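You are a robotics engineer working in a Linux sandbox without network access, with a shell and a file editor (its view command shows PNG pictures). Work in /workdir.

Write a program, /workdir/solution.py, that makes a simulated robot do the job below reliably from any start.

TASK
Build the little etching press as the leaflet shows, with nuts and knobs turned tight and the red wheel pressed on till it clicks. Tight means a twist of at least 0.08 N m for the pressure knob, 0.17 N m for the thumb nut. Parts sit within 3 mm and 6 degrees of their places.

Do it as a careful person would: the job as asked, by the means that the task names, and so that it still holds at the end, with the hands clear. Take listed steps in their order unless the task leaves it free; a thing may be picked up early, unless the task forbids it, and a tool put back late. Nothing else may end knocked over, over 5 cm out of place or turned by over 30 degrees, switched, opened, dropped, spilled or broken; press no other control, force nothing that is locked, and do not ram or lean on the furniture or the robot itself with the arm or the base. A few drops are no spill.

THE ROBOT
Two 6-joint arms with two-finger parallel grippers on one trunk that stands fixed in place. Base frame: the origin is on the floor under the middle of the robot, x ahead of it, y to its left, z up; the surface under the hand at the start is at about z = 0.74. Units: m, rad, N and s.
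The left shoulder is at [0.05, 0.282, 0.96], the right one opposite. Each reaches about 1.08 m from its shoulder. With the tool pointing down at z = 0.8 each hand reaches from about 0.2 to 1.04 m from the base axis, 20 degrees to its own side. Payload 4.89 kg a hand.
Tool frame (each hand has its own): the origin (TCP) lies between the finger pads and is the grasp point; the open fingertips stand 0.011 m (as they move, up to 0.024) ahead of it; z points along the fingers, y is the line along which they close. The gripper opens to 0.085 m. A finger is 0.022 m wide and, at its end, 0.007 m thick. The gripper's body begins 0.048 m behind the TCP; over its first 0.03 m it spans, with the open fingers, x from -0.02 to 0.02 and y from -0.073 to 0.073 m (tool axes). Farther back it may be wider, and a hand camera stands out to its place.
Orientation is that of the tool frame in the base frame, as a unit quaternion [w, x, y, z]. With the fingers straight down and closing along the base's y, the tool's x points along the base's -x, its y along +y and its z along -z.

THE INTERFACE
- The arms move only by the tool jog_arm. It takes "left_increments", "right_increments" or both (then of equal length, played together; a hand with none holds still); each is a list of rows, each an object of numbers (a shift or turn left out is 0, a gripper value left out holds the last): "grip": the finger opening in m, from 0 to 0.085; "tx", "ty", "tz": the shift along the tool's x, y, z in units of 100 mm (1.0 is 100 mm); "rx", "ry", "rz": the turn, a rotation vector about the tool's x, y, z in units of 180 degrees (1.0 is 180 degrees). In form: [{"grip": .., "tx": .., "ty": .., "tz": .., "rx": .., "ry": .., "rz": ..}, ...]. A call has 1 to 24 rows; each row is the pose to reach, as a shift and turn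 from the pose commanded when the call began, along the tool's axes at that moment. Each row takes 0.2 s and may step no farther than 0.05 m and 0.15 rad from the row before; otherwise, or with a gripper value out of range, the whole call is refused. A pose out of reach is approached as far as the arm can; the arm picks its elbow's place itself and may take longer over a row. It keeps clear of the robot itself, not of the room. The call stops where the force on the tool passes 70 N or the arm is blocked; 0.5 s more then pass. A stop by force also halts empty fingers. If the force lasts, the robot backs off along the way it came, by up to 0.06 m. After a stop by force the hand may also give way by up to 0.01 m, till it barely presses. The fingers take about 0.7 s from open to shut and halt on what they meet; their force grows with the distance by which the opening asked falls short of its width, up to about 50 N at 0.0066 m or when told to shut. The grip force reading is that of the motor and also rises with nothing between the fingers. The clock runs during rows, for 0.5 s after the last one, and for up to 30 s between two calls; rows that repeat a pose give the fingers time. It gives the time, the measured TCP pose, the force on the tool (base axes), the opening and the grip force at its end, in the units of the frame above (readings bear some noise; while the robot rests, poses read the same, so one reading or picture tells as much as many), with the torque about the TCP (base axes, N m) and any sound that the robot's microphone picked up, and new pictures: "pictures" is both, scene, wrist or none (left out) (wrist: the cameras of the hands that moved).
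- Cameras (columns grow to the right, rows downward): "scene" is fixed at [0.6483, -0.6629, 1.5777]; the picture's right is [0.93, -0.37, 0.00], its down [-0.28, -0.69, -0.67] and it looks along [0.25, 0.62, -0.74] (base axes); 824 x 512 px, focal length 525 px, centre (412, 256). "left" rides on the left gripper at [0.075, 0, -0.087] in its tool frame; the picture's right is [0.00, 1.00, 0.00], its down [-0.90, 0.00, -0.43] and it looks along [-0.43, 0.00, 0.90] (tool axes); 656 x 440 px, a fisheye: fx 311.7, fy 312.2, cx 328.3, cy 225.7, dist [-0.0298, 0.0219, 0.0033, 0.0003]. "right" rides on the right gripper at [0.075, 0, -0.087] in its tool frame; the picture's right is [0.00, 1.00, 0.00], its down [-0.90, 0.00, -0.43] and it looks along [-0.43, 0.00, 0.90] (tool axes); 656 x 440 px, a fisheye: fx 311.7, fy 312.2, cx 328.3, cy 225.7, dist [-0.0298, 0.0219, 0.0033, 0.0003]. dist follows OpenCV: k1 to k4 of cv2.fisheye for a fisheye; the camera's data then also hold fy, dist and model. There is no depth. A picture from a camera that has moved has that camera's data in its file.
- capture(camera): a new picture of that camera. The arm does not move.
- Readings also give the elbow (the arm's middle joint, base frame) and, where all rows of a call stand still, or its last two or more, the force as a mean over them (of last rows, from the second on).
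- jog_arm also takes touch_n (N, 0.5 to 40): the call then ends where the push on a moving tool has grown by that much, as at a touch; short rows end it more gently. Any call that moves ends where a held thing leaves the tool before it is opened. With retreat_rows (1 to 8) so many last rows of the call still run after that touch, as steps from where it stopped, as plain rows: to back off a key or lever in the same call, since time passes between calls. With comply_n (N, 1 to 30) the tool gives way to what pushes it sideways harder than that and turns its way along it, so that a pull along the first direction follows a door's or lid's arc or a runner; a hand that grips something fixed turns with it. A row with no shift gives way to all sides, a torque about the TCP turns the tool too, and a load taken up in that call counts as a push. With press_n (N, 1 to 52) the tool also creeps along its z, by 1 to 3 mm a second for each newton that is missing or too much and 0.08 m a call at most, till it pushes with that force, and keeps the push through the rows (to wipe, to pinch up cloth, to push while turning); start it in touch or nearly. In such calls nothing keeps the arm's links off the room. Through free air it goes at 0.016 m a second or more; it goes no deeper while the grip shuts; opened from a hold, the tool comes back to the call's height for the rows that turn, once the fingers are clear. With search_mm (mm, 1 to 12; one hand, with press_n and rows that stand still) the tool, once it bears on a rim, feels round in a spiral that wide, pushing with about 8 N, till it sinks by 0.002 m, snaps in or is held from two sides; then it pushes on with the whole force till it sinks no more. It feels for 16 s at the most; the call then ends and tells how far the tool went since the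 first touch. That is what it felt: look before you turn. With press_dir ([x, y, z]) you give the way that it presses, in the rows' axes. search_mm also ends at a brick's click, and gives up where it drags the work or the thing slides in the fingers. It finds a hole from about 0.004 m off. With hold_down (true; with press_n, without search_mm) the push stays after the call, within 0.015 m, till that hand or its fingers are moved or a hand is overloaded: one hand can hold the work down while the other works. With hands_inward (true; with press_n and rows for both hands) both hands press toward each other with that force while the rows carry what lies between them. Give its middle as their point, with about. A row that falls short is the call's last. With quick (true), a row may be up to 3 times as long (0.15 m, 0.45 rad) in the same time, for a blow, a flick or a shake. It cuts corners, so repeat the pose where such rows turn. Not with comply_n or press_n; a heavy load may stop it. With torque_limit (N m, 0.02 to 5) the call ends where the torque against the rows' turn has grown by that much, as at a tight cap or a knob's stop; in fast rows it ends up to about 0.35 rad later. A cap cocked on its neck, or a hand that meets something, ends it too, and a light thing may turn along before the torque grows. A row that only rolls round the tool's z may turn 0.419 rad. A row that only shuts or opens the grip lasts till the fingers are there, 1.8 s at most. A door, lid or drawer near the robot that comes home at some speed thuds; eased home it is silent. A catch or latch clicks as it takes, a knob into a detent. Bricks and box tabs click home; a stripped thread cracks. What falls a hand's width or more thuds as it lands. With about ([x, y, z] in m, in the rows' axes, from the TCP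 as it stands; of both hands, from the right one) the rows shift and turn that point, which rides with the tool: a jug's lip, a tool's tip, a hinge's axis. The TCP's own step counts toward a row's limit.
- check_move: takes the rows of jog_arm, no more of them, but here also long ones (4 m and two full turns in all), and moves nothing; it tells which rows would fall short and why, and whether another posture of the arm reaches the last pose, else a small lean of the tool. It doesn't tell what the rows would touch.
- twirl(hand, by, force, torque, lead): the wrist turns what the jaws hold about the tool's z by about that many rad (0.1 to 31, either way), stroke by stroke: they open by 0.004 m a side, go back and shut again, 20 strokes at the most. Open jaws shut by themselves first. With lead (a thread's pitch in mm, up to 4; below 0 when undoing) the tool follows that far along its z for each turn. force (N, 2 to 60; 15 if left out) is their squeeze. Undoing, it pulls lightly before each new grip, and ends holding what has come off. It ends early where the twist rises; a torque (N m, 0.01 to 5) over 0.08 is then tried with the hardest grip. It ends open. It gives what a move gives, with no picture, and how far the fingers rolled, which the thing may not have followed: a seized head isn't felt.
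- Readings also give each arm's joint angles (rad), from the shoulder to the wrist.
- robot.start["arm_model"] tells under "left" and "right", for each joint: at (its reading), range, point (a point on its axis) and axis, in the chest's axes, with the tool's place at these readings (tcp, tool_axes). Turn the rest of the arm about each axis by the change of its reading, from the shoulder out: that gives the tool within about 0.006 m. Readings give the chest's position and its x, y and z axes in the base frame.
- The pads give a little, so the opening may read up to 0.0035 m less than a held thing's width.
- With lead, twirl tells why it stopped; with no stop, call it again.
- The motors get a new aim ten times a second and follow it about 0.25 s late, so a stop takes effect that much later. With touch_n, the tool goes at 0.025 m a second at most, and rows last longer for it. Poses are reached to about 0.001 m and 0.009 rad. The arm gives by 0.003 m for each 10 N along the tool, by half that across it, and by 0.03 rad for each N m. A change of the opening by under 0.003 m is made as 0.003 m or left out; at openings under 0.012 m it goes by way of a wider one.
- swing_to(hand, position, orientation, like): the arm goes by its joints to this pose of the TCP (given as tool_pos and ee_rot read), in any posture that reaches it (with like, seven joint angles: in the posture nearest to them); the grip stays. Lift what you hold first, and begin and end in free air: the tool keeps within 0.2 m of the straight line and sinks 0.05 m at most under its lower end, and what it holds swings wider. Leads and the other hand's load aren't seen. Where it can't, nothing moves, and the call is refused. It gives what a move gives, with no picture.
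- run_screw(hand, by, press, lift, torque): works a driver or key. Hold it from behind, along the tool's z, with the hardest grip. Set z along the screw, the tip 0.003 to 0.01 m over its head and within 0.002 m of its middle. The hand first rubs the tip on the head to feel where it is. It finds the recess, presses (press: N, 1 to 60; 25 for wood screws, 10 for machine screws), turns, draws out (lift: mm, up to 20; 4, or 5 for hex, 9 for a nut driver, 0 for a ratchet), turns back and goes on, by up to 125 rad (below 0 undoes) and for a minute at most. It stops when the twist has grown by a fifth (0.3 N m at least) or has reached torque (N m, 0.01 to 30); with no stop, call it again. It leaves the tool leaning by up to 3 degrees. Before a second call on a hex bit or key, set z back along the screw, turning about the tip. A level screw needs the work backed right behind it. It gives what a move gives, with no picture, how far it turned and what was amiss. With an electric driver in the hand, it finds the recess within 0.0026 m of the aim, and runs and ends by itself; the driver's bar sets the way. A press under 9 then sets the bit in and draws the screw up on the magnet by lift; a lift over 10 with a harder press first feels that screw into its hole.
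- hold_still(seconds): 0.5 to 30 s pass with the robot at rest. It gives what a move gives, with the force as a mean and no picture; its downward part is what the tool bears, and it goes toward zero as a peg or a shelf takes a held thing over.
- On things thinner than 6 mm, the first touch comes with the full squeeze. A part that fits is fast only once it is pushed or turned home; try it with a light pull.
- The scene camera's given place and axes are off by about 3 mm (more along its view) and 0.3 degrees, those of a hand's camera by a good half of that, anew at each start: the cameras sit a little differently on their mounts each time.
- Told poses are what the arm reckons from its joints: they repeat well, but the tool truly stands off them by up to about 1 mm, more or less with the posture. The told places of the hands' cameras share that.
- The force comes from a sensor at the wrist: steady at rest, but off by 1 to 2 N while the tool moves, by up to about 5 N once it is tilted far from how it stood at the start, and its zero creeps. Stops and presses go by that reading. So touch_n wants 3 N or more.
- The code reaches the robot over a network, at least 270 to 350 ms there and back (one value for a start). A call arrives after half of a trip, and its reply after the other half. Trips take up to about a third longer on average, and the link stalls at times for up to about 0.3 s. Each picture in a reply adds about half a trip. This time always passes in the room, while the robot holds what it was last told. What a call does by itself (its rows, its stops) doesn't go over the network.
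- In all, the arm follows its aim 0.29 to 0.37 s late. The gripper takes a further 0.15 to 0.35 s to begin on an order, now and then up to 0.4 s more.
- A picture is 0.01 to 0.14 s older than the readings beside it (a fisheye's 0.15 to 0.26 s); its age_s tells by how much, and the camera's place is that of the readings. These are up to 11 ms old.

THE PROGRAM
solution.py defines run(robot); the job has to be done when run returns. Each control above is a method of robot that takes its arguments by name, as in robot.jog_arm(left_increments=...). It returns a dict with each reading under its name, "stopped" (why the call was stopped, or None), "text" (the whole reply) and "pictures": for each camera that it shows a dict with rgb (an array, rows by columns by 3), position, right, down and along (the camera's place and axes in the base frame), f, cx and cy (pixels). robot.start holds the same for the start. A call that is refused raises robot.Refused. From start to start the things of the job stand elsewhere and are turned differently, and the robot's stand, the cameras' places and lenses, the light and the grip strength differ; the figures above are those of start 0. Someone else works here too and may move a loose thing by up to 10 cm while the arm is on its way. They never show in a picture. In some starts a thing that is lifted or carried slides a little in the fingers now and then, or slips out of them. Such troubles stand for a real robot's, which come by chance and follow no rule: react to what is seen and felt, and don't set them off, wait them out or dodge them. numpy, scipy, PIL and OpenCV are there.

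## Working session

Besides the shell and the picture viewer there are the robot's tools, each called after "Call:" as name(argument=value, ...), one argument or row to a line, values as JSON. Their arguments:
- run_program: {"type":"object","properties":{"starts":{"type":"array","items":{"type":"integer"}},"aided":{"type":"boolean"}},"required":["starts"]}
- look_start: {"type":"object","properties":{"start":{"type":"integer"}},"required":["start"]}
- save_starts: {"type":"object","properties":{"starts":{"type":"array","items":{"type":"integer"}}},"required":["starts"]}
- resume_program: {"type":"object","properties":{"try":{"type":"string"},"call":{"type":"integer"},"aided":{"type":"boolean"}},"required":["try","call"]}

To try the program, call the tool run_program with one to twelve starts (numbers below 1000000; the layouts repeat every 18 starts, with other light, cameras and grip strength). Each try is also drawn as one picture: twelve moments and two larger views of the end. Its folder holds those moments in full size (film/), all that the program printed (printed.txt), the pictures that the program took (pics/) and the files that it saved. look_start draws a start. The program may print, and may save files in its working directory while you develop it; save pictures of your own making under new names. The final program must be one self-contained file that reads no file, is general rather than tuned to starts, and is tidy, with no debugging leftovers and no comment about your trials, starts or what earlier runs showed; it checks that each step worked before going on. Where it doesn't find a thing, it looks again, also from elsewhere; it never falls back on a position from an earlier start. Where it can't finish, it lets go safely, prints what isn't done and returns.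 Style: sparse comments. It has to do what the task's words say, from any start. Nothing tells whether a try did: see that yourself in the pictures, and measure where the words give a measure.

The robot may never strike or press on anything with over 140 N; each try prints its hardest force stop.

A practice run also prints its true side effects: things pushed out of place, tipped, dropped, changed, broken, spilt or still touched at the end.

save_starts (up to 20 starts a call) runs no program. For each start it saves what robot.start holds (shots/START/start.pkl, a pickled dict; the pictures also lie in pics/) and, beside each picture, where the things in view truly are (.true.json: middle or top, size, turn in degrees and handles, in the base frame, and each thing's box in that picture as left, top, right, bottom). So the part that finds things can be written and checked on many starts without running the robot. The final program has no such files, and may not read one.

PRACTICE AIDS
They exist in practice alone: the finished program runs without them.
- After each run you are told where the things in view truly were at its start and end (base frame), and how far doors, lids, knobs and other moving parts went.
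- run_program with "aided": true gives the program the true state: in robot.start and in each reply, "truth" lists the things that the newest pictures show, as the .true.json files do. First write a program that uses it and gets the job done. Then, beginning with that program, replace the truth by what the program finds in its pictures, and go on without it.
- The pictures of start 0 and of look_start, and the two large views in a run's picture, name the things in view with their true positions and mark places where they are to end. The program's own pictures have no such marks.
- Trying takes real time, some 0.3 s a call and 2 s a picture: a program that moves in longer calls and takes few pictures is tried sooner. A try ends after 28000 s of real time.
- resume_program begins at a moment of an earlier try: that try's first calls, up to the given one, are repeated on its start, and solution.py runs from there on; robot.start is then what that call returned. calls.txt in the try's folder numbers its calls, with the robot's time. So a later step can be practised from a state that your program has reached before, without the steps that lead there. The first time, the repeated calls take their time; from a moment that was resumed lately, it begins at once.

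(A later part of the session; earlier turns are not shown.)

```bash
cd /workdir; cat src/e_plan.py src/f_find.py
```

```text
# ---------------------------------------------------------------- planning

DOWN = np.diag([-1.0, 1.0, -1.0])
LEANS = sorted({s * a for a in (0, 8, 15, 22, 30, 38, 45, 52, 60, 75, 90, 105, 120, 135, 150, 165, 180)
                for s in (-1, 1)} - {-180})
HOVER = 0.04


class Part:
    def __init__(self, kind, T):
        self.kind, self.T, self.way, self.built, self.doubted = kind, T, Z * HOVER, False, False
        self.grip = self.planned = self.width = self.origin = None

    @property
    def middle(self):
        return apply(self.T, self.kind.middle)

    @property
    def shape(self):
        return self.kind.shape.at(self.T)


class Room:
    """Everything that a hand has to keep clear of."""

    def __init__(self, shape):
        self.shape = shape
        small = Shape(s for s in shape.solids if s[4] not in ("air", "table", "wood") and s[3].min() > 0.6 * MM)
        self.points = small.edges(np.array([0.0, 0.0, 1.0]), 6 * MM)[0]

    def clearance(self, T, opening, load=None):
        """Free space around the hand at this pose, and around the points that it carries."""
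        hand, tips, rest = hand_at(opening)
        centre = apply(T, [0, 0, -0.05])
        close = self.points[np.linalg.norm(self.points - centre, axis=1) < 0.16]
        free = min(0.05, self.shape.near(T[:3, 3], 0.11).distance(apply(T, tips)).min(),
                   self.shape.near(centre, 0.17).distance(apply(T, rest)).min() - 1.5 * MM)
        if len(close):
            free = min(free, hand.distance(apply(inverse(T), close)).min())
        if load is not None:
            free = min(free, self.shape.near(T[:3, 3], 0.25).distance(apply(T, load)).min())
        return free

    def admits(self, arm, T):
        """Whether the forearm and wrist keep clear with the hand at this pose."""
        return self.shape.distance(arm.links_at(arm.joints_for(T))[1]).min() > 0.1

    def along(self, path, opening, load, needs):
        """Whether each pose of a path has the free space it needs."""
        spare, last = -1.0, path[0]
        for T, need in zip(path, needs):
            far, wide = gap(last, T)
            spare, last = spare - far - 0.17 * wide, T
            if spare < need:
                spare = self.clearance(T, opening, load)
                if spare < need:
                    return False
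        return True


def joint_path(arm, start, goal, step):
    qa, qb = arm.joints_for(start), arm.joints_for(goal)
    qa = arm.q if np.isnan(qa[0]) else qa
    coarse = [arm.links_at(qa + (qb - qa) * s)[0] for s in np.linspace(0, 1, 9)]
    size = np.array([gap(a, b) for a, b in zip(coarse, coarse[1:])]).max(0) * 8
    count = int(max(size[0] / step, size[1] / (step * 3.2))) + 1
    return [arm.links_at(qa + (qb - qa) * k / count)[0] for k in range(1, count)] + [goal]


EXITS = [0 * Z] + [Z * rise for rise in (0.03, 0.07, 0.12, 0.17, 0.23, 0.29)] + [
    way * rise for way in (Z - 0.5 * X, Z - 1.5 * X, Z - 0.5 * Y, Z + 0.5 * Y) for rise in (0.04, 0.1, 0.2)]


def route(arm, room, goal, opening, step):
    """Poses that lead clear of everything to the goal: out, across and in."""
    load = None if arm.part is None else apply(inverse(arm.part.grip), arm.part.kind.shape.skin(9 * MM))
    ends = [(T[:3, 3], room.clearance(T, opening, load) - MM) for T in (arm.aim, goal)]

    def free(path, slope):
        needs = [min(0.012, *(c + slope * np.linalg.norm(T[:3, 3] - p) for p, c in ends)) for T in path]
        return room.along(path, opening, load, needs)

    @functools.lru_cache(maxsize=None)
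    def outside(end, k, slope):
        foot = (arm.aim, goal)[end]
        top = arm.drawn_in(shifted(foot, EXITS[k])) if k else foot
        return top if top is not None and (not k or free(arm.line(top, 0.01, foot), slope)) else None

    pairs = sorted(itertools.product(range(len(EXITS)), repeat=2), key=lambda ks: sum(np.abs(EXITS[k]).sum() for k in ks))
    for slope, (j, k) in itertools.product((0.2, 0.02), pairs):
        first, last = outside(0, j, slope), outside(1, k, slope)
        if first is not None and last is not None and free(joint_path(arm, first, last, 0.012), slope):
            out = arm.line(first, step) + [first] if j else []
            into = [last] + arm.line(goal, step, last) if k else []
            return out + joint_path(arm, first, last, step) + into
    raise Trouble("no free way for the arm")


@functools.lru_cache(maxsize=None)
def grips_of(kind):
    """Poses of the hand in the part's frame, their widths, and how poorly they hold."""
    found = []
    for hold in kind.holds:
        tip = tip_of(hold.width)
        rest = hand_at(hold.width)[2]
        for anchor, lean, (depth, aside) in itertools.product(hold.anchors, LEANS, hold.offsets):
            z = turn(hold.axis, lean) @ -Z
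            x = np.cross(hold.axis, z)
            G = pose(anchor - z * (tip - depth) - x * aside, np.array([x, hold.axis, z]).T)
            on = apply(inverse(G), hold.bearing)[:, ::2]
            on = on[(np.abs(on[:, 0]) < 11 * MM) & (on[:, 1] < tip) & (on[:, 1] > tip - 37 * MM)]
            if len(on) < 6:
                continue
            spread = np.linalg.norm(on.std(0)) / MM
            lever = np.linalg.norm(on.mean(0) - apply(inverse(G), kind.middle)[::2]) / MM
            off_pad = np.abs(on[:, 0].mean()) / MM
            cost = hold.cost + (5 + lever / 8) / spread + off_pad / 12 + 8 / len(on)
            if spread > 1.5 and kind.shape.distance(apply(G, rest)).min() > 3 * MM:
                found += [(G, hold.width, cost), (G @ pose(R=turn(Z, 180)), hold.width, cost)]
    return tuple(np.array(a) for a in zip(*found))


def strain(arm, hands, *ways):
    """How awkward these poses of the hand are, there and shifted along each way; infinite if out of reach."""
    lean = np.degrees(np.arccos(np.clip(-hands[..., 2, 2], -1, 1)))
    cost = np.where(lean < 77, (lean / 45) ** 2 + 6 * hands[..., 2, 1] ** 2, np.inf)
    for way in (0 * Z,) + ways:
        moved = hands.copy()
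        moved[..., :3, 3] += way
        q = arm.joints_for(moved)
        cost = cost + 4 * np.maximum(0.6 - q[..., 2], 0) + 0.04 * q[..., 5] ** 2 + np.maximum(np.abs(q[..., 5]) - 2.5, 0)
    return np.where(np.isnan(cost), np.inf, cost)


class Stop:
    """Where a part is taken or left: its possible poses there, and the straight way in from free space."""

    def __init__(self, poses, way, spare, margin=1.0 * MM):
        self.poses, self.way, self.spare, self.margin = np.array(poses), way, spare, margin

    def costs(self, arm, room, grips, widths):
        hands = self.poses[None] @ grips[:, None]
        cost = strain(arm, hands, self.way)
        ok = np.nonzero(np.isfinite(cost))
        if len(ok[0]):
            w = widths[ok[0]][:, None]
            corners = np.array([(x * 11 * MM, y, 1) for x, y in PAIRS]) * np.stack(
                [np.ones_like(w), w / 2 + 5 * MM, tip_of(w)], -1)
            points = corners @ hands[ok][:, :3, :3].swapaxes(1, 2) + hands[ok][:, None, :3, 3]
            near = room.shape.near(points.mean((0, 1)), np.ptp(points, axis=(0, 1)).max())
            free = np.concatenate([near.distance(p) for p in np.array_split(points.reshape(-1, 3), len(w) // 900 + 1)])
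            free = free.reshape(-1, 4).min(1)
            cost[ok] += np.where(free > self.margin, np.maximum(0, 1.5 - free / 0.002), np.inf)
        return hands, cost

    def opening(self, room, hand, width):
        """The widest opening with which the hand gets in and out here, or None."""
        path = [shifted(hand, self.way * s) for s in np.linspace(0, 1, int(np.linalg.norm(self.way) / 0.008) + 2)]
        needs = [self.margin] * len(path)
        if room.along(path, width, None, needs):
            return next((width + s for s in self.spare if room.along(path, width + s, None, needs)), None)
        return None


Visit = collections.namedtuple("Visit", "T way opening")
Plan = collections.namedtuple("Plan", "cost arm grip width visits")


def plan_grip(arms, room, choices, stops):
    """The best arm and grip that suit all the stops, or None."""
    grips, widths, base = choices
    tables = [[stop.costs(arm, room, grips, widths) for stop in stops] for arm in arms]
    totals = np.array([base + sum(cost.min(1) for _, cost in table) for table in tables])
    checked = {}
    for _ in range(5000):
        a, g = np.unravel_index(totals.argmin(), totals.shape)
        if not np.isfinite(totals[a, g]):
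            break
        visits = []
        for s, (stop, (hands, cost)) in enumerate(zip(stops, tables[a])):
            k = cost[g].argmin()
            key = (s, np.round(hands[g, k], 5).tobytes())
            if key not in checked:
                checked[key] = stop.opening(room, hands[g, k], widths[g])
            if checked[key] is None or not room.admits(arms[a], hands[g, k]):
                cost[g, k] = np.inf
                totals[a, g] = base[g] + sum(c[g].min() for _, c in tables[a])
                break
            visits.append(Visit(stop.poses[k], stop.way, checked[key]))
        else:
            return Plan(totals[a, g], arms[a], grips[g], widths[g], visits)
    return None


# ---------------------------------------------------------------- finding things

PLATE_HEIGHT = 0.761


def blueness(rgb):
    return (rgb[..., 2] - rgb[..., 0]) / (rgb[..., 2] + rgb[..., 0] + 20)


def spot_press(views):
    """The pose of the blue base plate, from where the views see blue at its height; None if they don't."""
    cell = 3 * MM
    ground = np.stack(np.meshgrid(np.arange(0.5, 1.15, cell), np.arange(-0.5, 0.5, cell), [PLATE_HEIGHT],
                                  indexing="ij"), -1)[:, :, 0]
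    seen, blue = 0, 0
    for view in views:
        uv = view.project(ground)
        shown, shade = view.shows(uv), blueness(view.colours(uv))
        seen, blue = seen + shown, blue + (shown & (shade > np.median(shade[shown]) + 0.18))
    mask = ((seen > 1) & (blue > 0.7 * seen)).astype(np.uint8)
    for operation, size in ((cv2.MORPH_CLOSE, 3), (cv2.MORPH_OPEN, 7)):
        mask = cv2.morphologyEx(mask, operation, np.ones((size, size), np.uint8))
    labels = cv2.connectedComponents(mask)[1]
    points = ground[(labels == np.bincount(labels.ravel(), (blue * mask).ravel()).argmax()) & (mask > 0)]
    if len(points) * cell ** 2 < 0.012:
        return None
    yaw = min(range(-45, 46), key=lambda a: np.ptp(points @ turn(Z, a), axis=0)[:2].prod())
    local = points @ turn(Z, yaw)
    T = pose(turn(Z, yaw) @ (local.min(0) + local.max(0)) / 2, turn(Z, yaw))
    starts = [shifted(T, np.array([x, y, 0]) * MM) for x in (-16, -8, 0, 8) for y in (-10, 0, 10)]
    views = sorted(views, key=lambda view: np.linalg.norm(view.eye - T[:3, 3] + 0.1 * X))
    freedom = twist((X, Y), (Z,), 6, 2)
    T = max((fit(views[:4], BASE, S, freedom, reaches=(8, 6, 3), step=8 * MM) for S in starts), key=lambda f: f[1])[0]
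    return fit(views[:10], BASE, T, np.vstack([twist((X, Y), (Z,), 1, 0.3), twist((Z,), (), 0.3)]), None, (4, 3), 4 * MM)[0]


# Brightness, warmth and greenness beside the board's wood, and how much each varies.
TINTS = {"grey": ((-0.38, -0.29, -0.05), (0.25, 0.07, 0.04)), "steel": ((-0.1, -0.28, -0.04), (0.6, 0.12, 0.05)),
         "cream": ((0.18, -0.12, 0.0), (0.25, 0.06, 0.03)), "brass": ((-0.35, 0.62, 0.19), (0.7, 0.33, 0.09)),
         "blue": ((-0.6, -0.8, -0.01), (0.5, 0.25, 0.08)), "brown": ((-0.95, 0.1, -0.1), (0.35, 0.16, 0.06)),
         "black": ((-1.3, -0.24, -0.05), (0.5, 0.2, 0.06)), "red": ((-1.0, 0.85, -0.4), (0.7, 0.35, 0.16)),
         "slate": ((-0.55, -0.1, -0.01), (0.5, 0.25, 0.08))}
TABLE_TINT = (0.17, -0.27, -0.04)
PIXEL, CELL, LEVEL, RIM = 1.3 * MM, 2 * MM, 3 * MM, 56


def tint(rgb):
    return np.log(rgb + 8) @ np.array([(1 / 3, 1, -0.5), (1 / 3, 0, 1), (1 / 3, -1, -0.5)], np.float32)


def likeness(tints, look):
    usual, spread = np.array(TINTS[look], np.float32)
    return 1 / (1 + (((tints - usual) / spread) ** 2).sum(-1) ** 2 / 4)


def wood_tint(view, B):
    """The tint that the board's wood has in this picture."""
    ground = patch((-260, 140), 560, 0)[::89] * MM
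    floor = floor_under(ground)
    uv = view.project(apply(B, ground + np.outer(floor, Z)))
    tints = tint(view.colours(uv)) - np.outer(floor == TABLE_TOP, TABLE_TINT)
    return np.median(tints[view.shows(uv)], 0).astype(np.float32)


class Evidence:
    """How well the views agree, for each place and height over the bench, on a level edge or on a colour."""

    def __init__(self, views, B, known):
        self.xs, self.ys = np.arange(-0.27, 0.2, CELL), np.arange(-0.56, 0.56, CELL)
        self.maps, self.layer = [], functools.lru_cache(100)(self.sum_up)
        for view in views:
            eye = apply(inverse(B), view.eye)
            axes = [np.arange(max(-0.39, 1.2 * (a[0] - e) - 0.02), min(0.39, 1.5 * (a[-1] - e) + 0.02), PIXEL, np.float32)
                    for a, e in zip((self.xs, self.ys), eye)]
            square = np.stack(np.meshgrid(*axes, np.float32([0]), indexing="ij"), -1)[:, :, 0]
            uv = np.vstack([view.project(apply(B, strip + eye * [1, 1, 0])) for strip in np.array_split(square, 8)])
            rgb, weight = view.colours(uv), view.shows(uv) * (1 + dot(square, square) / float(eye[2]) ** 2) ** -1.5
            rays = apply(inverse(B), known.outline(view, None, 1.5 * MM)[0]) - eye
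            cells = np.rint((rays[:, :2] * eye[2] / -rays[:, 2:] - square[0, 0, :2]) / PIXEL).astype(int)
            fresh = np.ones(weight.shape, np.uint8)
            fresh[tuple(cells[((cells >= 0) & (cells < fresh.shape)).all(1)].T)] = 0
            fresh = cv2.erode(fresh, np.ones((3, 3), np.uint8))
            dx, dy = (cv2.Sobel(rgb, -1, k, 1 - k, scale=1 / 8) for k in (0, 1))
            xx, xy, yy = dot(dx, dx), dot(dx, dy), dot(dy, dy)
            power = [np.sqrt(np.abs(xx * s * s - 2 * xy * s * c + yy * c * c))
                     for c, s, _ in np.float32([turn(Z, 22.5 * k)[:, 0] for k in range(8)])]
            clear = (np.maximum(power[k] - 1.5 * power[k - 4] - 1, 0) * fresh for k in range(8))
            tints = tint(rgb) - wood_tint(view, B)
            maps = {"seen": 1, **{k: cv2.blur(c / (c + 5), (2, 2)) for k, c in enumerate(clear)},
                    **{look: likeness(tints, look) for look in TINTS}}
            self.maps.append((eye, square[0, 0, :2].copy(),
                              {key: np.pad((m * weight * 255).astype(np.uint8), 1) for key, m in maps.items()}))

    def sum_up(self, key, level):
        total = np.zeros((len(self.xs), len(self.ys)), np.float32)
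        for eye, corner, maps in self.maps:
            i, j = (np.rint(((a - e) * eye[2] / (eye[2] - level * LEVEL) - c) / PIXEL + 1.5).astype(int)
                    for a, e, c in zip((self.xs, self.ys), eye, corner))
            total += maps[key].take(i, 0, mode="clip").take(j, 1, mode="clip")
        return total if key == "seen" else np.pad(total / (self.layer("seen", level) + 100) * 255, RIM).astype(np.uint8)

    def match(self, points, keys):
        """The mean evidence at these points, for each shift of them over the bench."""
        score = np.zeros((len(self.xs), len(self.ys)), np.uint16)
        for (i, j, level), key in zip(np.rint(points / [CELL, CELL, LEVEL] + [RIM, RIM, 0]).astype(int), keys):
            score += self.layer(key, level)[i:i + len(self.xs), j:j + len(self.ys)]
        return score * np.float32(1 / 255 / len(points))

    def guesses(self, kind, rest):
        """The likeliest poses, in the board's frame, of a kind that lies in this way."""
        T, yaws, points, tangents, spots, looks = rest
        ground = np.stack(np.meshgrid(self.xs, self.ys, [0], indexing="ij"), -1)[:, :, 0]
        inside = -Shape([box((-205, 145), 400, 900, "wood")]).distance(ground.reshape(-1, 3)).reshape(ground.shape[:2])
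        racks = (RESTS.distance(ground.reshape(-1, 3)).reshape(inside.shape) < 0.07) & kind.racked
        reach, found = np.hypot(*points.T[:2]).max(), []
        floors = [(TABLE_TOP, (inside < 0) * (0.7 if reach > 0.04 else 1)), (BOARD_TOP, (inside > -5 * MM) & ~racks),
                  (RACK_TOP, racks) if kind.racked else (-16.5 * MM, ((inside < 6 * MM) & (inside > -reach)) * 0.85)]
        for height, allowed in floors:
            best, best_yaw = np.zeros((2,) + inside.shape, np.float32)
            for yaw in yaws:
                S = pose(Z * height, turn(Z, yaw))
                ways = np.rint((np.degrees(np.arctan2(tangents[:, 1], tangents[:, 0])) + yaw) / 22.5).astype(int) % 8
                first, second = (self.match(apply(S, points[half]), ways[half]) for half in (slice(22), slice(22, 44)))
                score = np.sqrt(first * second) * (self.match(apply(S, spots), looks) + 0.1) ** 2
                best_yaw[score > best] = yaw
                best = np.maximum(best, score)
            best = (best * allowed).astype(np.float32)
            around = np.ones((int(reach / CELL / 4) * 2 + 3,) * 2, np.uint8)
            found += [(best[i, j], pose(ground[i, j] + Z * height, turn(Z, best_yaw[i, j])) @ T)
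                      for i, j in np.argwhere((best == cv2.dilate(best, around)) & (best > 0.02))]
        return (T for _, T in sorted(found, key=lambda f: -f[0]))


@functools.lru_cache(maxsize=None)
def rests_of(kind):
    """Each way that a kind may lie: its pose, the turns that tell apart, and what shows from above."""
    found = []
    for up in kind.ups:
        R = align(unit(up), Z)
        T = pose(-(R @ kind.middle) * [1, 1, 0] - Z * (kind.skin @ R[2]).min(), R)
        shape, eye = kind.shape.at(T), Z * 0.4
        points, tangents = shape.edges(eye, MM)
        level = shape.showing(eye, points, tangents) & (np.abs(tangents[:, 2]) < 0.8)
        halves = [np.nonzero(level & (np.abs(tangents[:, :2]).argmax(1) == k))[0] for k in (0, 1)]
        keep = np.concatenate([half[np.linspace(0, len(half) - 1, 22).astype(int)] for half in halves])
        rays = unit(np.random.default_rng(0).uniform(*np.percentile(points, (0, 100), 0), (200, 3)) - eye)
        depth, solid, _ = shape.cast(eye, rays)
        hit = np.nonzero((depth < 8) & np.isin(shape.look[solid], list(TINTS)))[0][:20]
        spots = eye + rays[hit] * depth[hit, None]
        sunk = spots * [1, 1, 0] + np.outer(spots[:, 2] * np.linspace(0.1, 1, len(hit)), Z)
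        spots = np.where(shape.distance(sunk)[:, None] < -3 * MM, sunk, spots)
        same = [a for a in (15, 180, 360) if np.abs(kind.alike[:, :3, :3] - R.T @ turn(Z, a) @ R).max((1, 2)).min() < 0.01]
        step = np.degrees(3 * MM / np.hypot(*points.T[:2]).max())
        yaws = np.linspace(0, same[0], 1 if same[0] == 15 else int(same[0] / step / 2 + 1) * 2, endpoint=False)
        found.append((T, yaws, points[keep], tangents[keep], spots, shape.look[solid[hit]]))
    return found


def best_views(views, point, count):
    """The nearest views of a point, all from the same camera."""
    shown = sorted((v for v in views if v.shows(v.project(point[None]))[0]), key=lambda v: np.linalg.norm(v.eye - point))
    return [view for view in shown if view.camera == shown[0].camera][:count]


def refit(views, kind, T, freedom, others, reaches=(8, 4, 3)):
    """Fits a part, turning it about its middle."""
    middle = pose(apply(T, kind.middle))
    step = np.clip(kind.size / 24, 1.2 * MM, 4 * MM)
    M, support = fit(views, kind.shape.at(inverse(middle) @ T), middle, freedom, others, reaches, step)
    return M @ inverse(middle) @ T, support


def judge(views, part, others, B):
    """How well the edges bear a part out, whether its colours do, and how much speaks for it in all."""
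    shape, looks, tints = part.shape, [], []
    points = apply(part.T, part.kind.skin[::len(part.kind.skin) // 500 + 1]) * 0.85 + part.middle * 0.15
    for view in views:
        rays, uv = unit(points - view.eye), view.project(points)
        depth, solid, _ = shape.cast(view.eye, rays)
        seen = (depth < others.cast(view.eye, rays)[0]) & (depth < 8) & view.shows(uv)
        looks.append(shape.look[solid[seen]])
        tints.append(tint(view.colours(uv)[seen]) - wood_tint(view, B))
    looks, tints = np.concatenate(looks), np.vstack(tints)
    shown = sorted((look for look in TINTS if (looks == look).sum() > 5), key=lambda look: -(looks == look).sum())
    colours = np.array([likeness(tints[looks == look], look).mean() for look in shown])
    found = measure(views, part.kind.shape, part.T, others, 3, 1.5 * MM)
    if not found or not len(colours):
        return 0.0, False, 0.0
    place, weight = edge_peaks(*found[:2])
    edges = (weight * np.exp(-place ** 2 / 2)).max(1)
    return edges.mean(), colours[0] > 0.48 and colours.min() > 0.17, (edges - 0.17).sum() / len(views) * (1 + (colours - 0.35).sum())


def floor_under(points):
    """The height of the board or the table under points in the board's frame."""
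    return np.where(BOARD.distance(points * [1, 1, 0] + Z * BOARD_TOP) < 0.1 * MM, BOARD_TOP, TABLE_TOP)


def settle(views, part, others, B):
    """Fits a part that rests flat or, at the board's edge, may have tipped over it."""
    kind, T = part.kind, inverse(B) @ part.T
    skin, middle = apply(T, kind.skin), apply(T, kind.middle)
    floor = floor_under(skin)
    flat = np.vstack([twist((X, Y), (Z,), 2.5, 4), twist((Z,), (), 0.2)])
    if floor.min() == floor.max() and abs(skin[:, 2].min() - floor[0]) < 2 * MM or kind.size > 0.11:
        part.T = refit(views, kind, part.T, flat, others)[0]
        return
    outward = -X if middle[0] < -0.17 else X if middle[0] > 0.12 else Y * np.sign(middle[1])
    tipped = twist((X, Y, Z), (X, Y, Z), 1.5, np.degrees(3 * MM / kind.size))
    fits = []
    for degrees in (0, 11, 22):
        S = turned(T, turn(np.cross(Z, outward), degrees), middle + Z * 0.005)
        skin = apply(S, kind.skin)
        S, support = refit(views[:4], kind, B @ shifted(S, Z * (floor_under(skin) - skin[:, 2]).max()), flat, others, (8, 4))
        fits += [(support + 0.03, S)] * (degrees == 0)
        if support > 0.2:
            fits.append(refit(views, kind, S, tipped, others, (6, 4, 3))[::-1])
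    part.T = max(fits, key=lambda f: f[0])[1]


def best_rest(view, part, others, B):
    """Of all the ways in which a part can lie on its spot, the one that a close view bears out best."""
    middle = apply(inverse(B), part.middle[None])
    ground = middle[0] * [1, 1, 0] + Z * floor_under(middle)[0]
    poses = [B @ pose(ground, turn(Z, yaw)) @ T for T, yaws, *_ in rests_of(part.kind)
             for yaw in np.arange(0, yaws[-1] + 1, 15 if part.kind.size < 0.06 else 6)]
    return max((refit([view], part.kind, T, twist((X, Y), (Z,), 3, 6), others, (12, 6, 3)) for T in poses),
               key=lambda f: f[1])


def clashes(part, shape):
    return shape.near(part.middle, part.kind.size).distance(apply(part.T, part.kind.core)).min() < -0.5 * MM


def find_parts(views, B, kinds, known):
    """Finds a part for each of these kinds beside what is known, the clearest first. B is the board's frame."""
    scenery, solid = known + FURNITURE.at(B), known + (RESTS + KEEP_OUT).at(B)
    evidence = Evidence(views, B, scenery)
    guesses = {kind: [(evidence.guesses(kind, rest), rest[1][-1] > 180) for rest in rests_of(kind)] for kind in set(kinds)}
    del evidence.layer, evidence
    missing, tried, found = list(kinds), [], []

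    def weigh(part):
        best, others = best_views(views, part.middle, 6), scenery.near(part.middle, 0.2)
        if len(best) < 2:
            return 0.0
        settle(best, part, others, B)
        tried.append((*judge(best, part, others, B), part))
        return tried[-1][0]

    for more, enough in ((1, 0.45), (2, 0.35), (4, 0.3), (6, 0.27), (8, 0.25)):
        for kind in dict.fromkeys(missing):
            for poses, sided in guesses[kind]:
                free = (part for part in (Part(kind, B @ T) for T in poses) if not clashes(part, solid))
                for part in itertools.islice(free, missing.count(kind) + more):
                    other_way = Part(kind, turned(part.T, turn(Z, 180), part.middle))
                    if weigh(part) > 0.22 and sided:
                        weigh(other_way)
        rivals = []
        for edges, coloured, _, part in sorted(tried, key=lambda t: -t[2]):
            if part.kind in missing and coloured and not any(clashes(part, shape) for shape in rivals + [solid]):
                rivals.append(part.shape)
                if edges > enough:
                    missing.remove(part.kind)
                    found.append(part)
                    solid += part.shape
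                    note("found", part.kind.name, enough, edges, apply(inverse(B), part.middle) / MM, angle(part.T[:3, 2], Z))
    return found
```

```bash
cd /workdir; cat src/g_bench.py src/h_hand.py
```

```text
# ---------------------------------------------------------------- the bench

class Bench:
    """The arms, the board (B), the press (P) and the parts, as far as they are known."""

    def __init__(self, robot):
        self.B, self.P, self.parts, self.surveys = None, None, [], 0
        self.arms = [Arm(robot, name) for name in ("left", "right")]

    def loose(self, kind=None):
        return [part for part in self.parts if not part.built and kind in (None, part.kind)]

    def press(self, *without):
        return sum((part.shape for part in self.parts if part.built and part not in without), BASE.at(self.P))

    def things(self, *without):
        return sum((p.shape for p in self.loose() if p not in without), FURNITURE.at(self.B) + self.press(*without))

    def room(self, *without):
        if self.B is None:
            return Room(Shape([box((560, 1500), 900, (700, 915), "rack")]))
        return Room(self.things(*without) + KEEP_OUT.at(self.B))

    def travel(self, arm, goal, opening=None, look=False):
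        """Takes the hand to a pose through free air."""
        if goal is None:
            raise Trouble("a place is out of reach")
        opening = arm.opening if opening is None else opening
        width = opening if arm.part is None else arm.width
        room = self.room(arm.part)
        if not arm.part and opening > arm.opening and room.clearance(arm.aim, opening) < 3 * MM:
            lift(arm, Z * 0.03)
        path = route(arm, room, goal, width, 0.04 if arm.part is None else 0.03)
        stopped = arm.follow(path + [goal] * (2 if look else 0), None if arm.part else opening, look)
        if stopped:
            raise Trouble(f"the {arm.name} arm was {stopped}")
        return arm.view() if look else None

    def park(self, arm):
        rest = pose((0.42, -0.56 * arm.side, 1.02), DOWN)
        if gap(arm.T, rest)[0] > 0.02:
            self.travel(arm, rest)

    def other(self, arm):
        return self.arms[self.arms[0] is arm]

    def go(self, arm, goal, opening=None, look=False):
        self.park(self.other(arm))
        return self.travel(arm, goal, opening, look)

    def survey(self):
        """Pictures of the whole work area from above; each survey takes them from other places."""
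        views, R = [], turn(Z, (0, 30, -30)[self.surveys % 3]) @ DOWN
        for arm, ys in zip(self.arms, ((0.40, 0.24, 0.08), (-0.40, -0.24, -0.08))):
            spots = [(x, y + stagger - 0.04 * (self.surveys % 2))
                     for x, stagger, order in ((0.63, -0.03, 1), (0.73, 0.03, -1), (0.82, 0, 1)) for y in ys[::order]]
            shots = [self.go(arm, arm.drawn_in(pose((x, y, 0.965), R)), WIDE_OPEN, True) for x, y in spots]
            views += shots if self.surveys else arm.calibrate(shots)
        self.surveys += 1
        return views

    def take_stock(self, kinds, step):
        """Surveys the bench till a loose part of each of these kinds is known, three times at the most."""
        for _ in range(3):
            views = self.survey()
            if self.B is None:
                self.B = self.P = spot_press(views)
                if self.B is None:
                    continue
            self.parts = [part for part in self.parts if part.built or self.still_there(views, part)]
            missing = collections.Counter(kinds) - collections.Counter(part.kind for part in self.loose())
            if missing:
                known = sum((part.shape for part in self.loose()), self.press())
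                self.parts += find_parts(views, self.B, list(missing.elements()), known)
            if len(self.loose(step.kind)) < kinds.count(step.kind):
                self.look_in_seat(views, step)
            note("stock", len(self.loose()), len(kinds), [k.name for k in missing] if len(missing) < 6 else "", survey=views)
            if len(self.loose()) >= len(kinds):
                return

    def still_there(self, views, part):
        views, others = best_views(views, part.middle, 6), self.things(part).near(part.middle, 0.2)
        if len(views) < 2:
            return False
        settle(views, part, others, self.B)
        edges, coloured, _ = judge(views, part, others, self.B)
        return coloured and edges > 0.4

    def look_in_seat(self, views, step):
        """Looks whether a missing part has dropped into its seat."""
        part = Part(step.kind, self.P @ step.seat)
        views, others = best_views(views, part.middle, 5), self.things()
        if len(views) > 1 and not clashes(part, others):
            part.T = refit(views, part.kind, self.sight(views, part) @ step.seat, step.play, others)[0]
            edges, coloured, _ = judge(views, part, others, self.B)
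            note("in seat", edges, coloured, (inverse(self.P) @ part.T)[:3, 3] / MM)
            if coloured and edges > 0.3:
                part.way = self.P[:3, :3] @ step.way
                self.parts.append(part)

    def sight(self, views, part):
        """The pose of the press as these views show it around a part. Follows the press if it has slid."""
        centre = pose(part.middle)
        shape = self.press(part).at(inverse(centre))
        slight = np.vstack([twist((X, Y, Z), (Z,), 0.7, 0.15), twist((), (X, Y), 0, 0.1)])
        T, support = fit(views, shape, centre, slight, part.shape, (5, 3))
        if support < 0.35:
            starts = [shifted(centre, np.array([x, y, 0]) * MM) for x in (-6, 0, 6, 12) for y in (-6, 0, 6)]
            found = [fit(views, shape, S, twist((X, Y), (Z,), 3, 1.5), part.shape, (8, 5, 3), 4 * MM) for S in starts]
            S, better = max(found, key=lambda f: f[1])
            note("press lost", support, better, (S[:3, 3] - centre[:3, 3]) / MM)
            if better > support + 0.12:
                self.follow_press(S @ inverse(centre) @ self.P, 1)
                return self.P
        note("press", support, (T[:3, 3] - centre[:3, 3]) / MM, np.degrees(rotvec(T[:3, :3])), (self.P[:3, 3] - self.B[:3, 3]) / MM)
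        seen = T @ inverse(centre) @ self.P
        if support > 0.35:
            self.follow_press(seen, 0.4)
        return seen

    def follow_press(self, seen, share):
        """Lets the known press slide on the board, by a share of the way to where it is seen."""
        yaw = rotvec(seen[:3, :3] @ self.P[:3, :3].T) * Z
        P = nudge(self.P, share * np.r_[(seen - self.P)[:3, 3] * [1, 1, 0], yaw])
        for part in self.parts:
            if part.built:
                part.T = P @ inverse(self.P) @ part.T
        self.P = P

    def free_places(self, part, rest):
        """For the spots on the board with the most room, the best first: the poses in which a part can lie there."""
        spots = np.array([(x, y, -12) for x in range(-190, 0, 10) for y in range(-380, 380, 10)]) * MM
        others = Shape(s for s in self.things(part).solids if s[4] not in ("table", "wood")).at(inverse(self.B))
        beside_press = np.maximum(-spots[:, 0] - 0.06, np.abs(spots[:, 1]) - 0.11)
        room = np.minimum(others.distance(spots + Z * 0.004), beside_press * 0.7)
        rim = np.minimum(spots[:, 0] + 0.205, 0.4 - np.abs(spots[:, 1]))
        worth = np.minimum(room, 0.075) + np.minimum(rim, 0.045) - 0.02 * np.abs(spots[:, 1])
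        skin, spins = part.kind.shape.skin(9 * MM), part.kind.alike[::len(part.kind.alike) // 12 or 1]
        for _ in range(4):
            best = spots[worth.argmax()]
            worth[np.linalg.norm(spots - best, axis=1) < 0.06] = -np.inf
            poses = [pose(best, turn(Z, yaw)) @ rest for yaw in range(0, 360, 30)]
            yield [self.B @ T @ S for T in poses if others.distance(apply(T, skin)).min() > 0.01
                   and floor_under(apply(T, skin)).min() == BOARD_TOP for S in spins]


# ---------------------------------------------------------------- taking and leaving parts

def close_on(arm, part, grip, width):
    """Goes straight to a part that lies ahead of the open hand, and shuts the fingers on it."""
    hand = part.T @ grip
    ahead = unit(arm.aim[:3, 3] - hand[:3, 3])
    path = arm.line(shifted(hand, ahead * min(0.02, gap(arm.aim, hand)[0]))) + [hand]
    for _ in range(2):
        if not arm.follow(path, touch_n=8) or gap(arm.T, hand)[0] < 2.5 * MM:
            break
        path = arm.line(hand)
    else:
        raise Trouble("the fingers met something on their way to it")
    arm.grip(0)
    note("closed", arm.width / MM, width / MM, (arm.T[:3, 3] - hand[:3, 3]) / MM, arm.force)
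    if not -3.5 * MM < arm.width - width < 2.5 * MM:
        raise Trouble("the fingers did not take it as they should")
    missed = (inverse(hand) @ arm.T)[:3, 3] * [1, 0, 1]
    arm.part, part.grip, part.width = part, grip @ pose(missed), width


def pick(bench, part, plan):
    arm, visit, others = plan.arm, plan.visits[0], bench.things(part).near(part.middle, 0.25)
    view = bench.go(arm, shifted(visit.T @ plan.grip, visit.way), visit.opening, look=True)
    T, support = refit([view], part.kind, visit.T, twist((X, Y), (Z,), 2, 2), others)
    note("hover", part.kind.name, support, (T[:3, 3] - visit.T[:3, 3]) / MM, np.degrees(gap(T, visit.T)[1]), view=view, shapes=[part.kind.shape.at(T)], others=bench.things(part))
    if support < 0.5 and len(part.kind.ups) > 1 and part.kind is not FRAME:
        other, better = best_rest(view, part, others, bench.B)
        note("rests", better)
        if better > max(support + 0.1, 0.33):
            part.T = other
            raise Mistaken("it lies otherwise than it seemed")
    if support > 0.24 and gap(T, visit.T)[0] < 5 * MM:
        part.T = T
    elif part.doubted:
        part.T = visit.T
    else:
        part.doubted = True
        raise Trouble("it is not where it was")
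    part.origin, part.planned = visit._replace(T=part.T), plan.grip
    arm.move(shifted(part.T @ plan.grip, visit.way))
    close_on(arm, part, plan.grip, plan.width)
    lift(arm, visit.way)


def lift(arm, way):
    """Draws the hand out in a straight line."""
    stopped = arm.move(shifted(arm.aim, way), 0.015)
    if stopped:
        raise Trouble(f"the {arm.name} arm was {stopped}")


def holds(arm):
    return arm.part is not None and arm.width > arm.part.width - 5 * MM


def measure_grip(bench, arm, view):
    """Measures how the part sits in the fingers."""
    part, (x, y, z) = arm.part, view.tool[:3, :3].T
    if not holds(arm):
        raise Trouble("it slipped out of the fingers")
    centre, others = pose(view.tool[:3, 3] + z * 0.01), bench.things(part)
    guess = inverse(centre) @ view.tool @ inverse(part.grip)
    shape, freedom = part.kind.shape.at(guess), np.vstack([twist((x, z), (y,), 1.5, 2), twist((y,), (x, z), 0.4, 0.3)])
    slides = [np.zeros(6)] + [np.r_[(a * x + b * z) * 0.004, c * y * 0.12]
                              for a, b, c in itertools.product((-1, 0, 1), (0, 1, 2), (-1, 0, 1)) if (a + b + c) % 2]
    found = [fit([view], shape, nudge(centre, s), freedom, others, (8, 4, 3), 1.5 * MM) for s in slides]
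    T, support = max(found, key=lambda f: f[1] + 0.06 * (f is found[0]))
    part.T = (T if support > 0.2 else centre) @ guess
    part.grip = inverse(part.T) @ view.tool
    note("held", support, found[0][1], (T[:3, 3] - centre[:3, 3]) @ view.tool[:3, :3] / MM, np.degrees(rotvec(T[:3, :3])) @ view.tool[:3, :3], view=view, shapes=[part.shape])


def still_suits(bench, arm, visit):
    """Whether the hand can leave its part there with the grip that it now has."""
    part = arm.part
    far, wide = gap(part.planned, part.grip)
    stop = Stop([visit.T], visit.way, (visit.opening - part.width,), -0.5 * MM)
    return far < 2.5 * MM and wide < 0.05 or bool(
        plan_grip([arm], bench.room(part), (part.grip[None], np.array([part.width]), 0), [stop]))


def bring(bench, arm, visit):
    """Takes the held part to just outside its way in, and measures the grip. Gives the view from there."""
    outside = shifted(visit.T @ arm.part.grip, visit.way + unit(visit.way) * 0.012)
    view = bench.go(arm, arm.drawn_in(outside), look=True)
    measure_grip(bench, arm, view)
    return view


def lower(arm, seat, way, slack=2.2 * MM):
    """Brings the held part home along its way, feeling round where it catches. Tells whether it got there."""
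    hand, out = seat @ arm.part.grip, unit(way)
    arm.move(shifted(hand, way))
    left, searches = np.linalg.norm(way), [3, 4]
    for _ in range(9):
        ahead = (arm.aim[:3, 3] - hand[:3, 3]) @ out
        stopped = arm.move(shifted(arm.aim, -out * (ahead + 0.004)), 0.01, touch_n=12 if arm.part.kind.size > 0.05 else 8)
        before, left = left, (arm.T[:3, 3] - hand[:3, 3]) @ out
        note("lowered", stopped and stopped[30:70], (arm.T[:3, 3] - hand[:3, 3]) / MM, arm.force, arm.torque)
        if not holds(arm):
            raise Trouble("it slipped out of the fingers")
        if left < slack:
            return True
        if "blocked" in (stopped or ""):
            break
        if before - left < 1.5 * MM:
            if not searches:
                break
            arm.press(-out, 10, search_mm=searches.pop(0))
            note("searched", (arm.T[:3, 3] - hand[:3, 3]) / MM, arm.force, arm.reply["stopped"])
    lift(arm, way - out * left)
    return False


def wag(arm):
    """Swings the far end of a long part to and fro while tipping it down, so that it drops between its guides."""
    start, pivot = arm.aim, apply(arm.aim, Z * tip_of(arm.width))
    far = unit((apply(arm.aim @ inverse(arm.part.grip), arm.part.kind.middle) - pivot) * [1, 1, 0])
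    yaws = 1.8 * np.sin(np.linspace(0, 3 * np.pi, 19))
    path = [turned(start, turn(Z, yaw) @ turn(np.cross(Z, far), 0.7 + 0.1 * k), pivot) for k, yaw in enumerate(yaws)]
    arm.follow(path + path[-1:])
    note("wagged", (arm.T - start)[:3, 3] / MM, np.degrees(rotvec(arm.T[:3, :3] @ start[:3, :3].T)), arm.force, arm.torque)


def release(arm, visit):
    part, arm.part = arm.part, None
    part.T, part.way, part.doubted = arm.T @ inverse(part.grip), visit.way, False
    arm.grip(visit.opening)
    arm.move(shifted(arm.aim, visit.way), 0.02)


def set_down(bench, arm, visit):
    """Leaves the held part on the bench."""
    part = arm.part
    for slack in (2.2, 5, 12):
        part.grip = part.planned
        bring(bench, arm, visit)
        if not still_suits(bench, arm, visit):
            part.grip = part.planned
        if lower(arm, visit.T, visit.way, slack * MM):
            release(arm, visit)
            part.T = shifted(part.T, Z * (visit.T[2, 3] - part.T[2, 3]))
            return
    raise Trouble("it cannot be set down")
```

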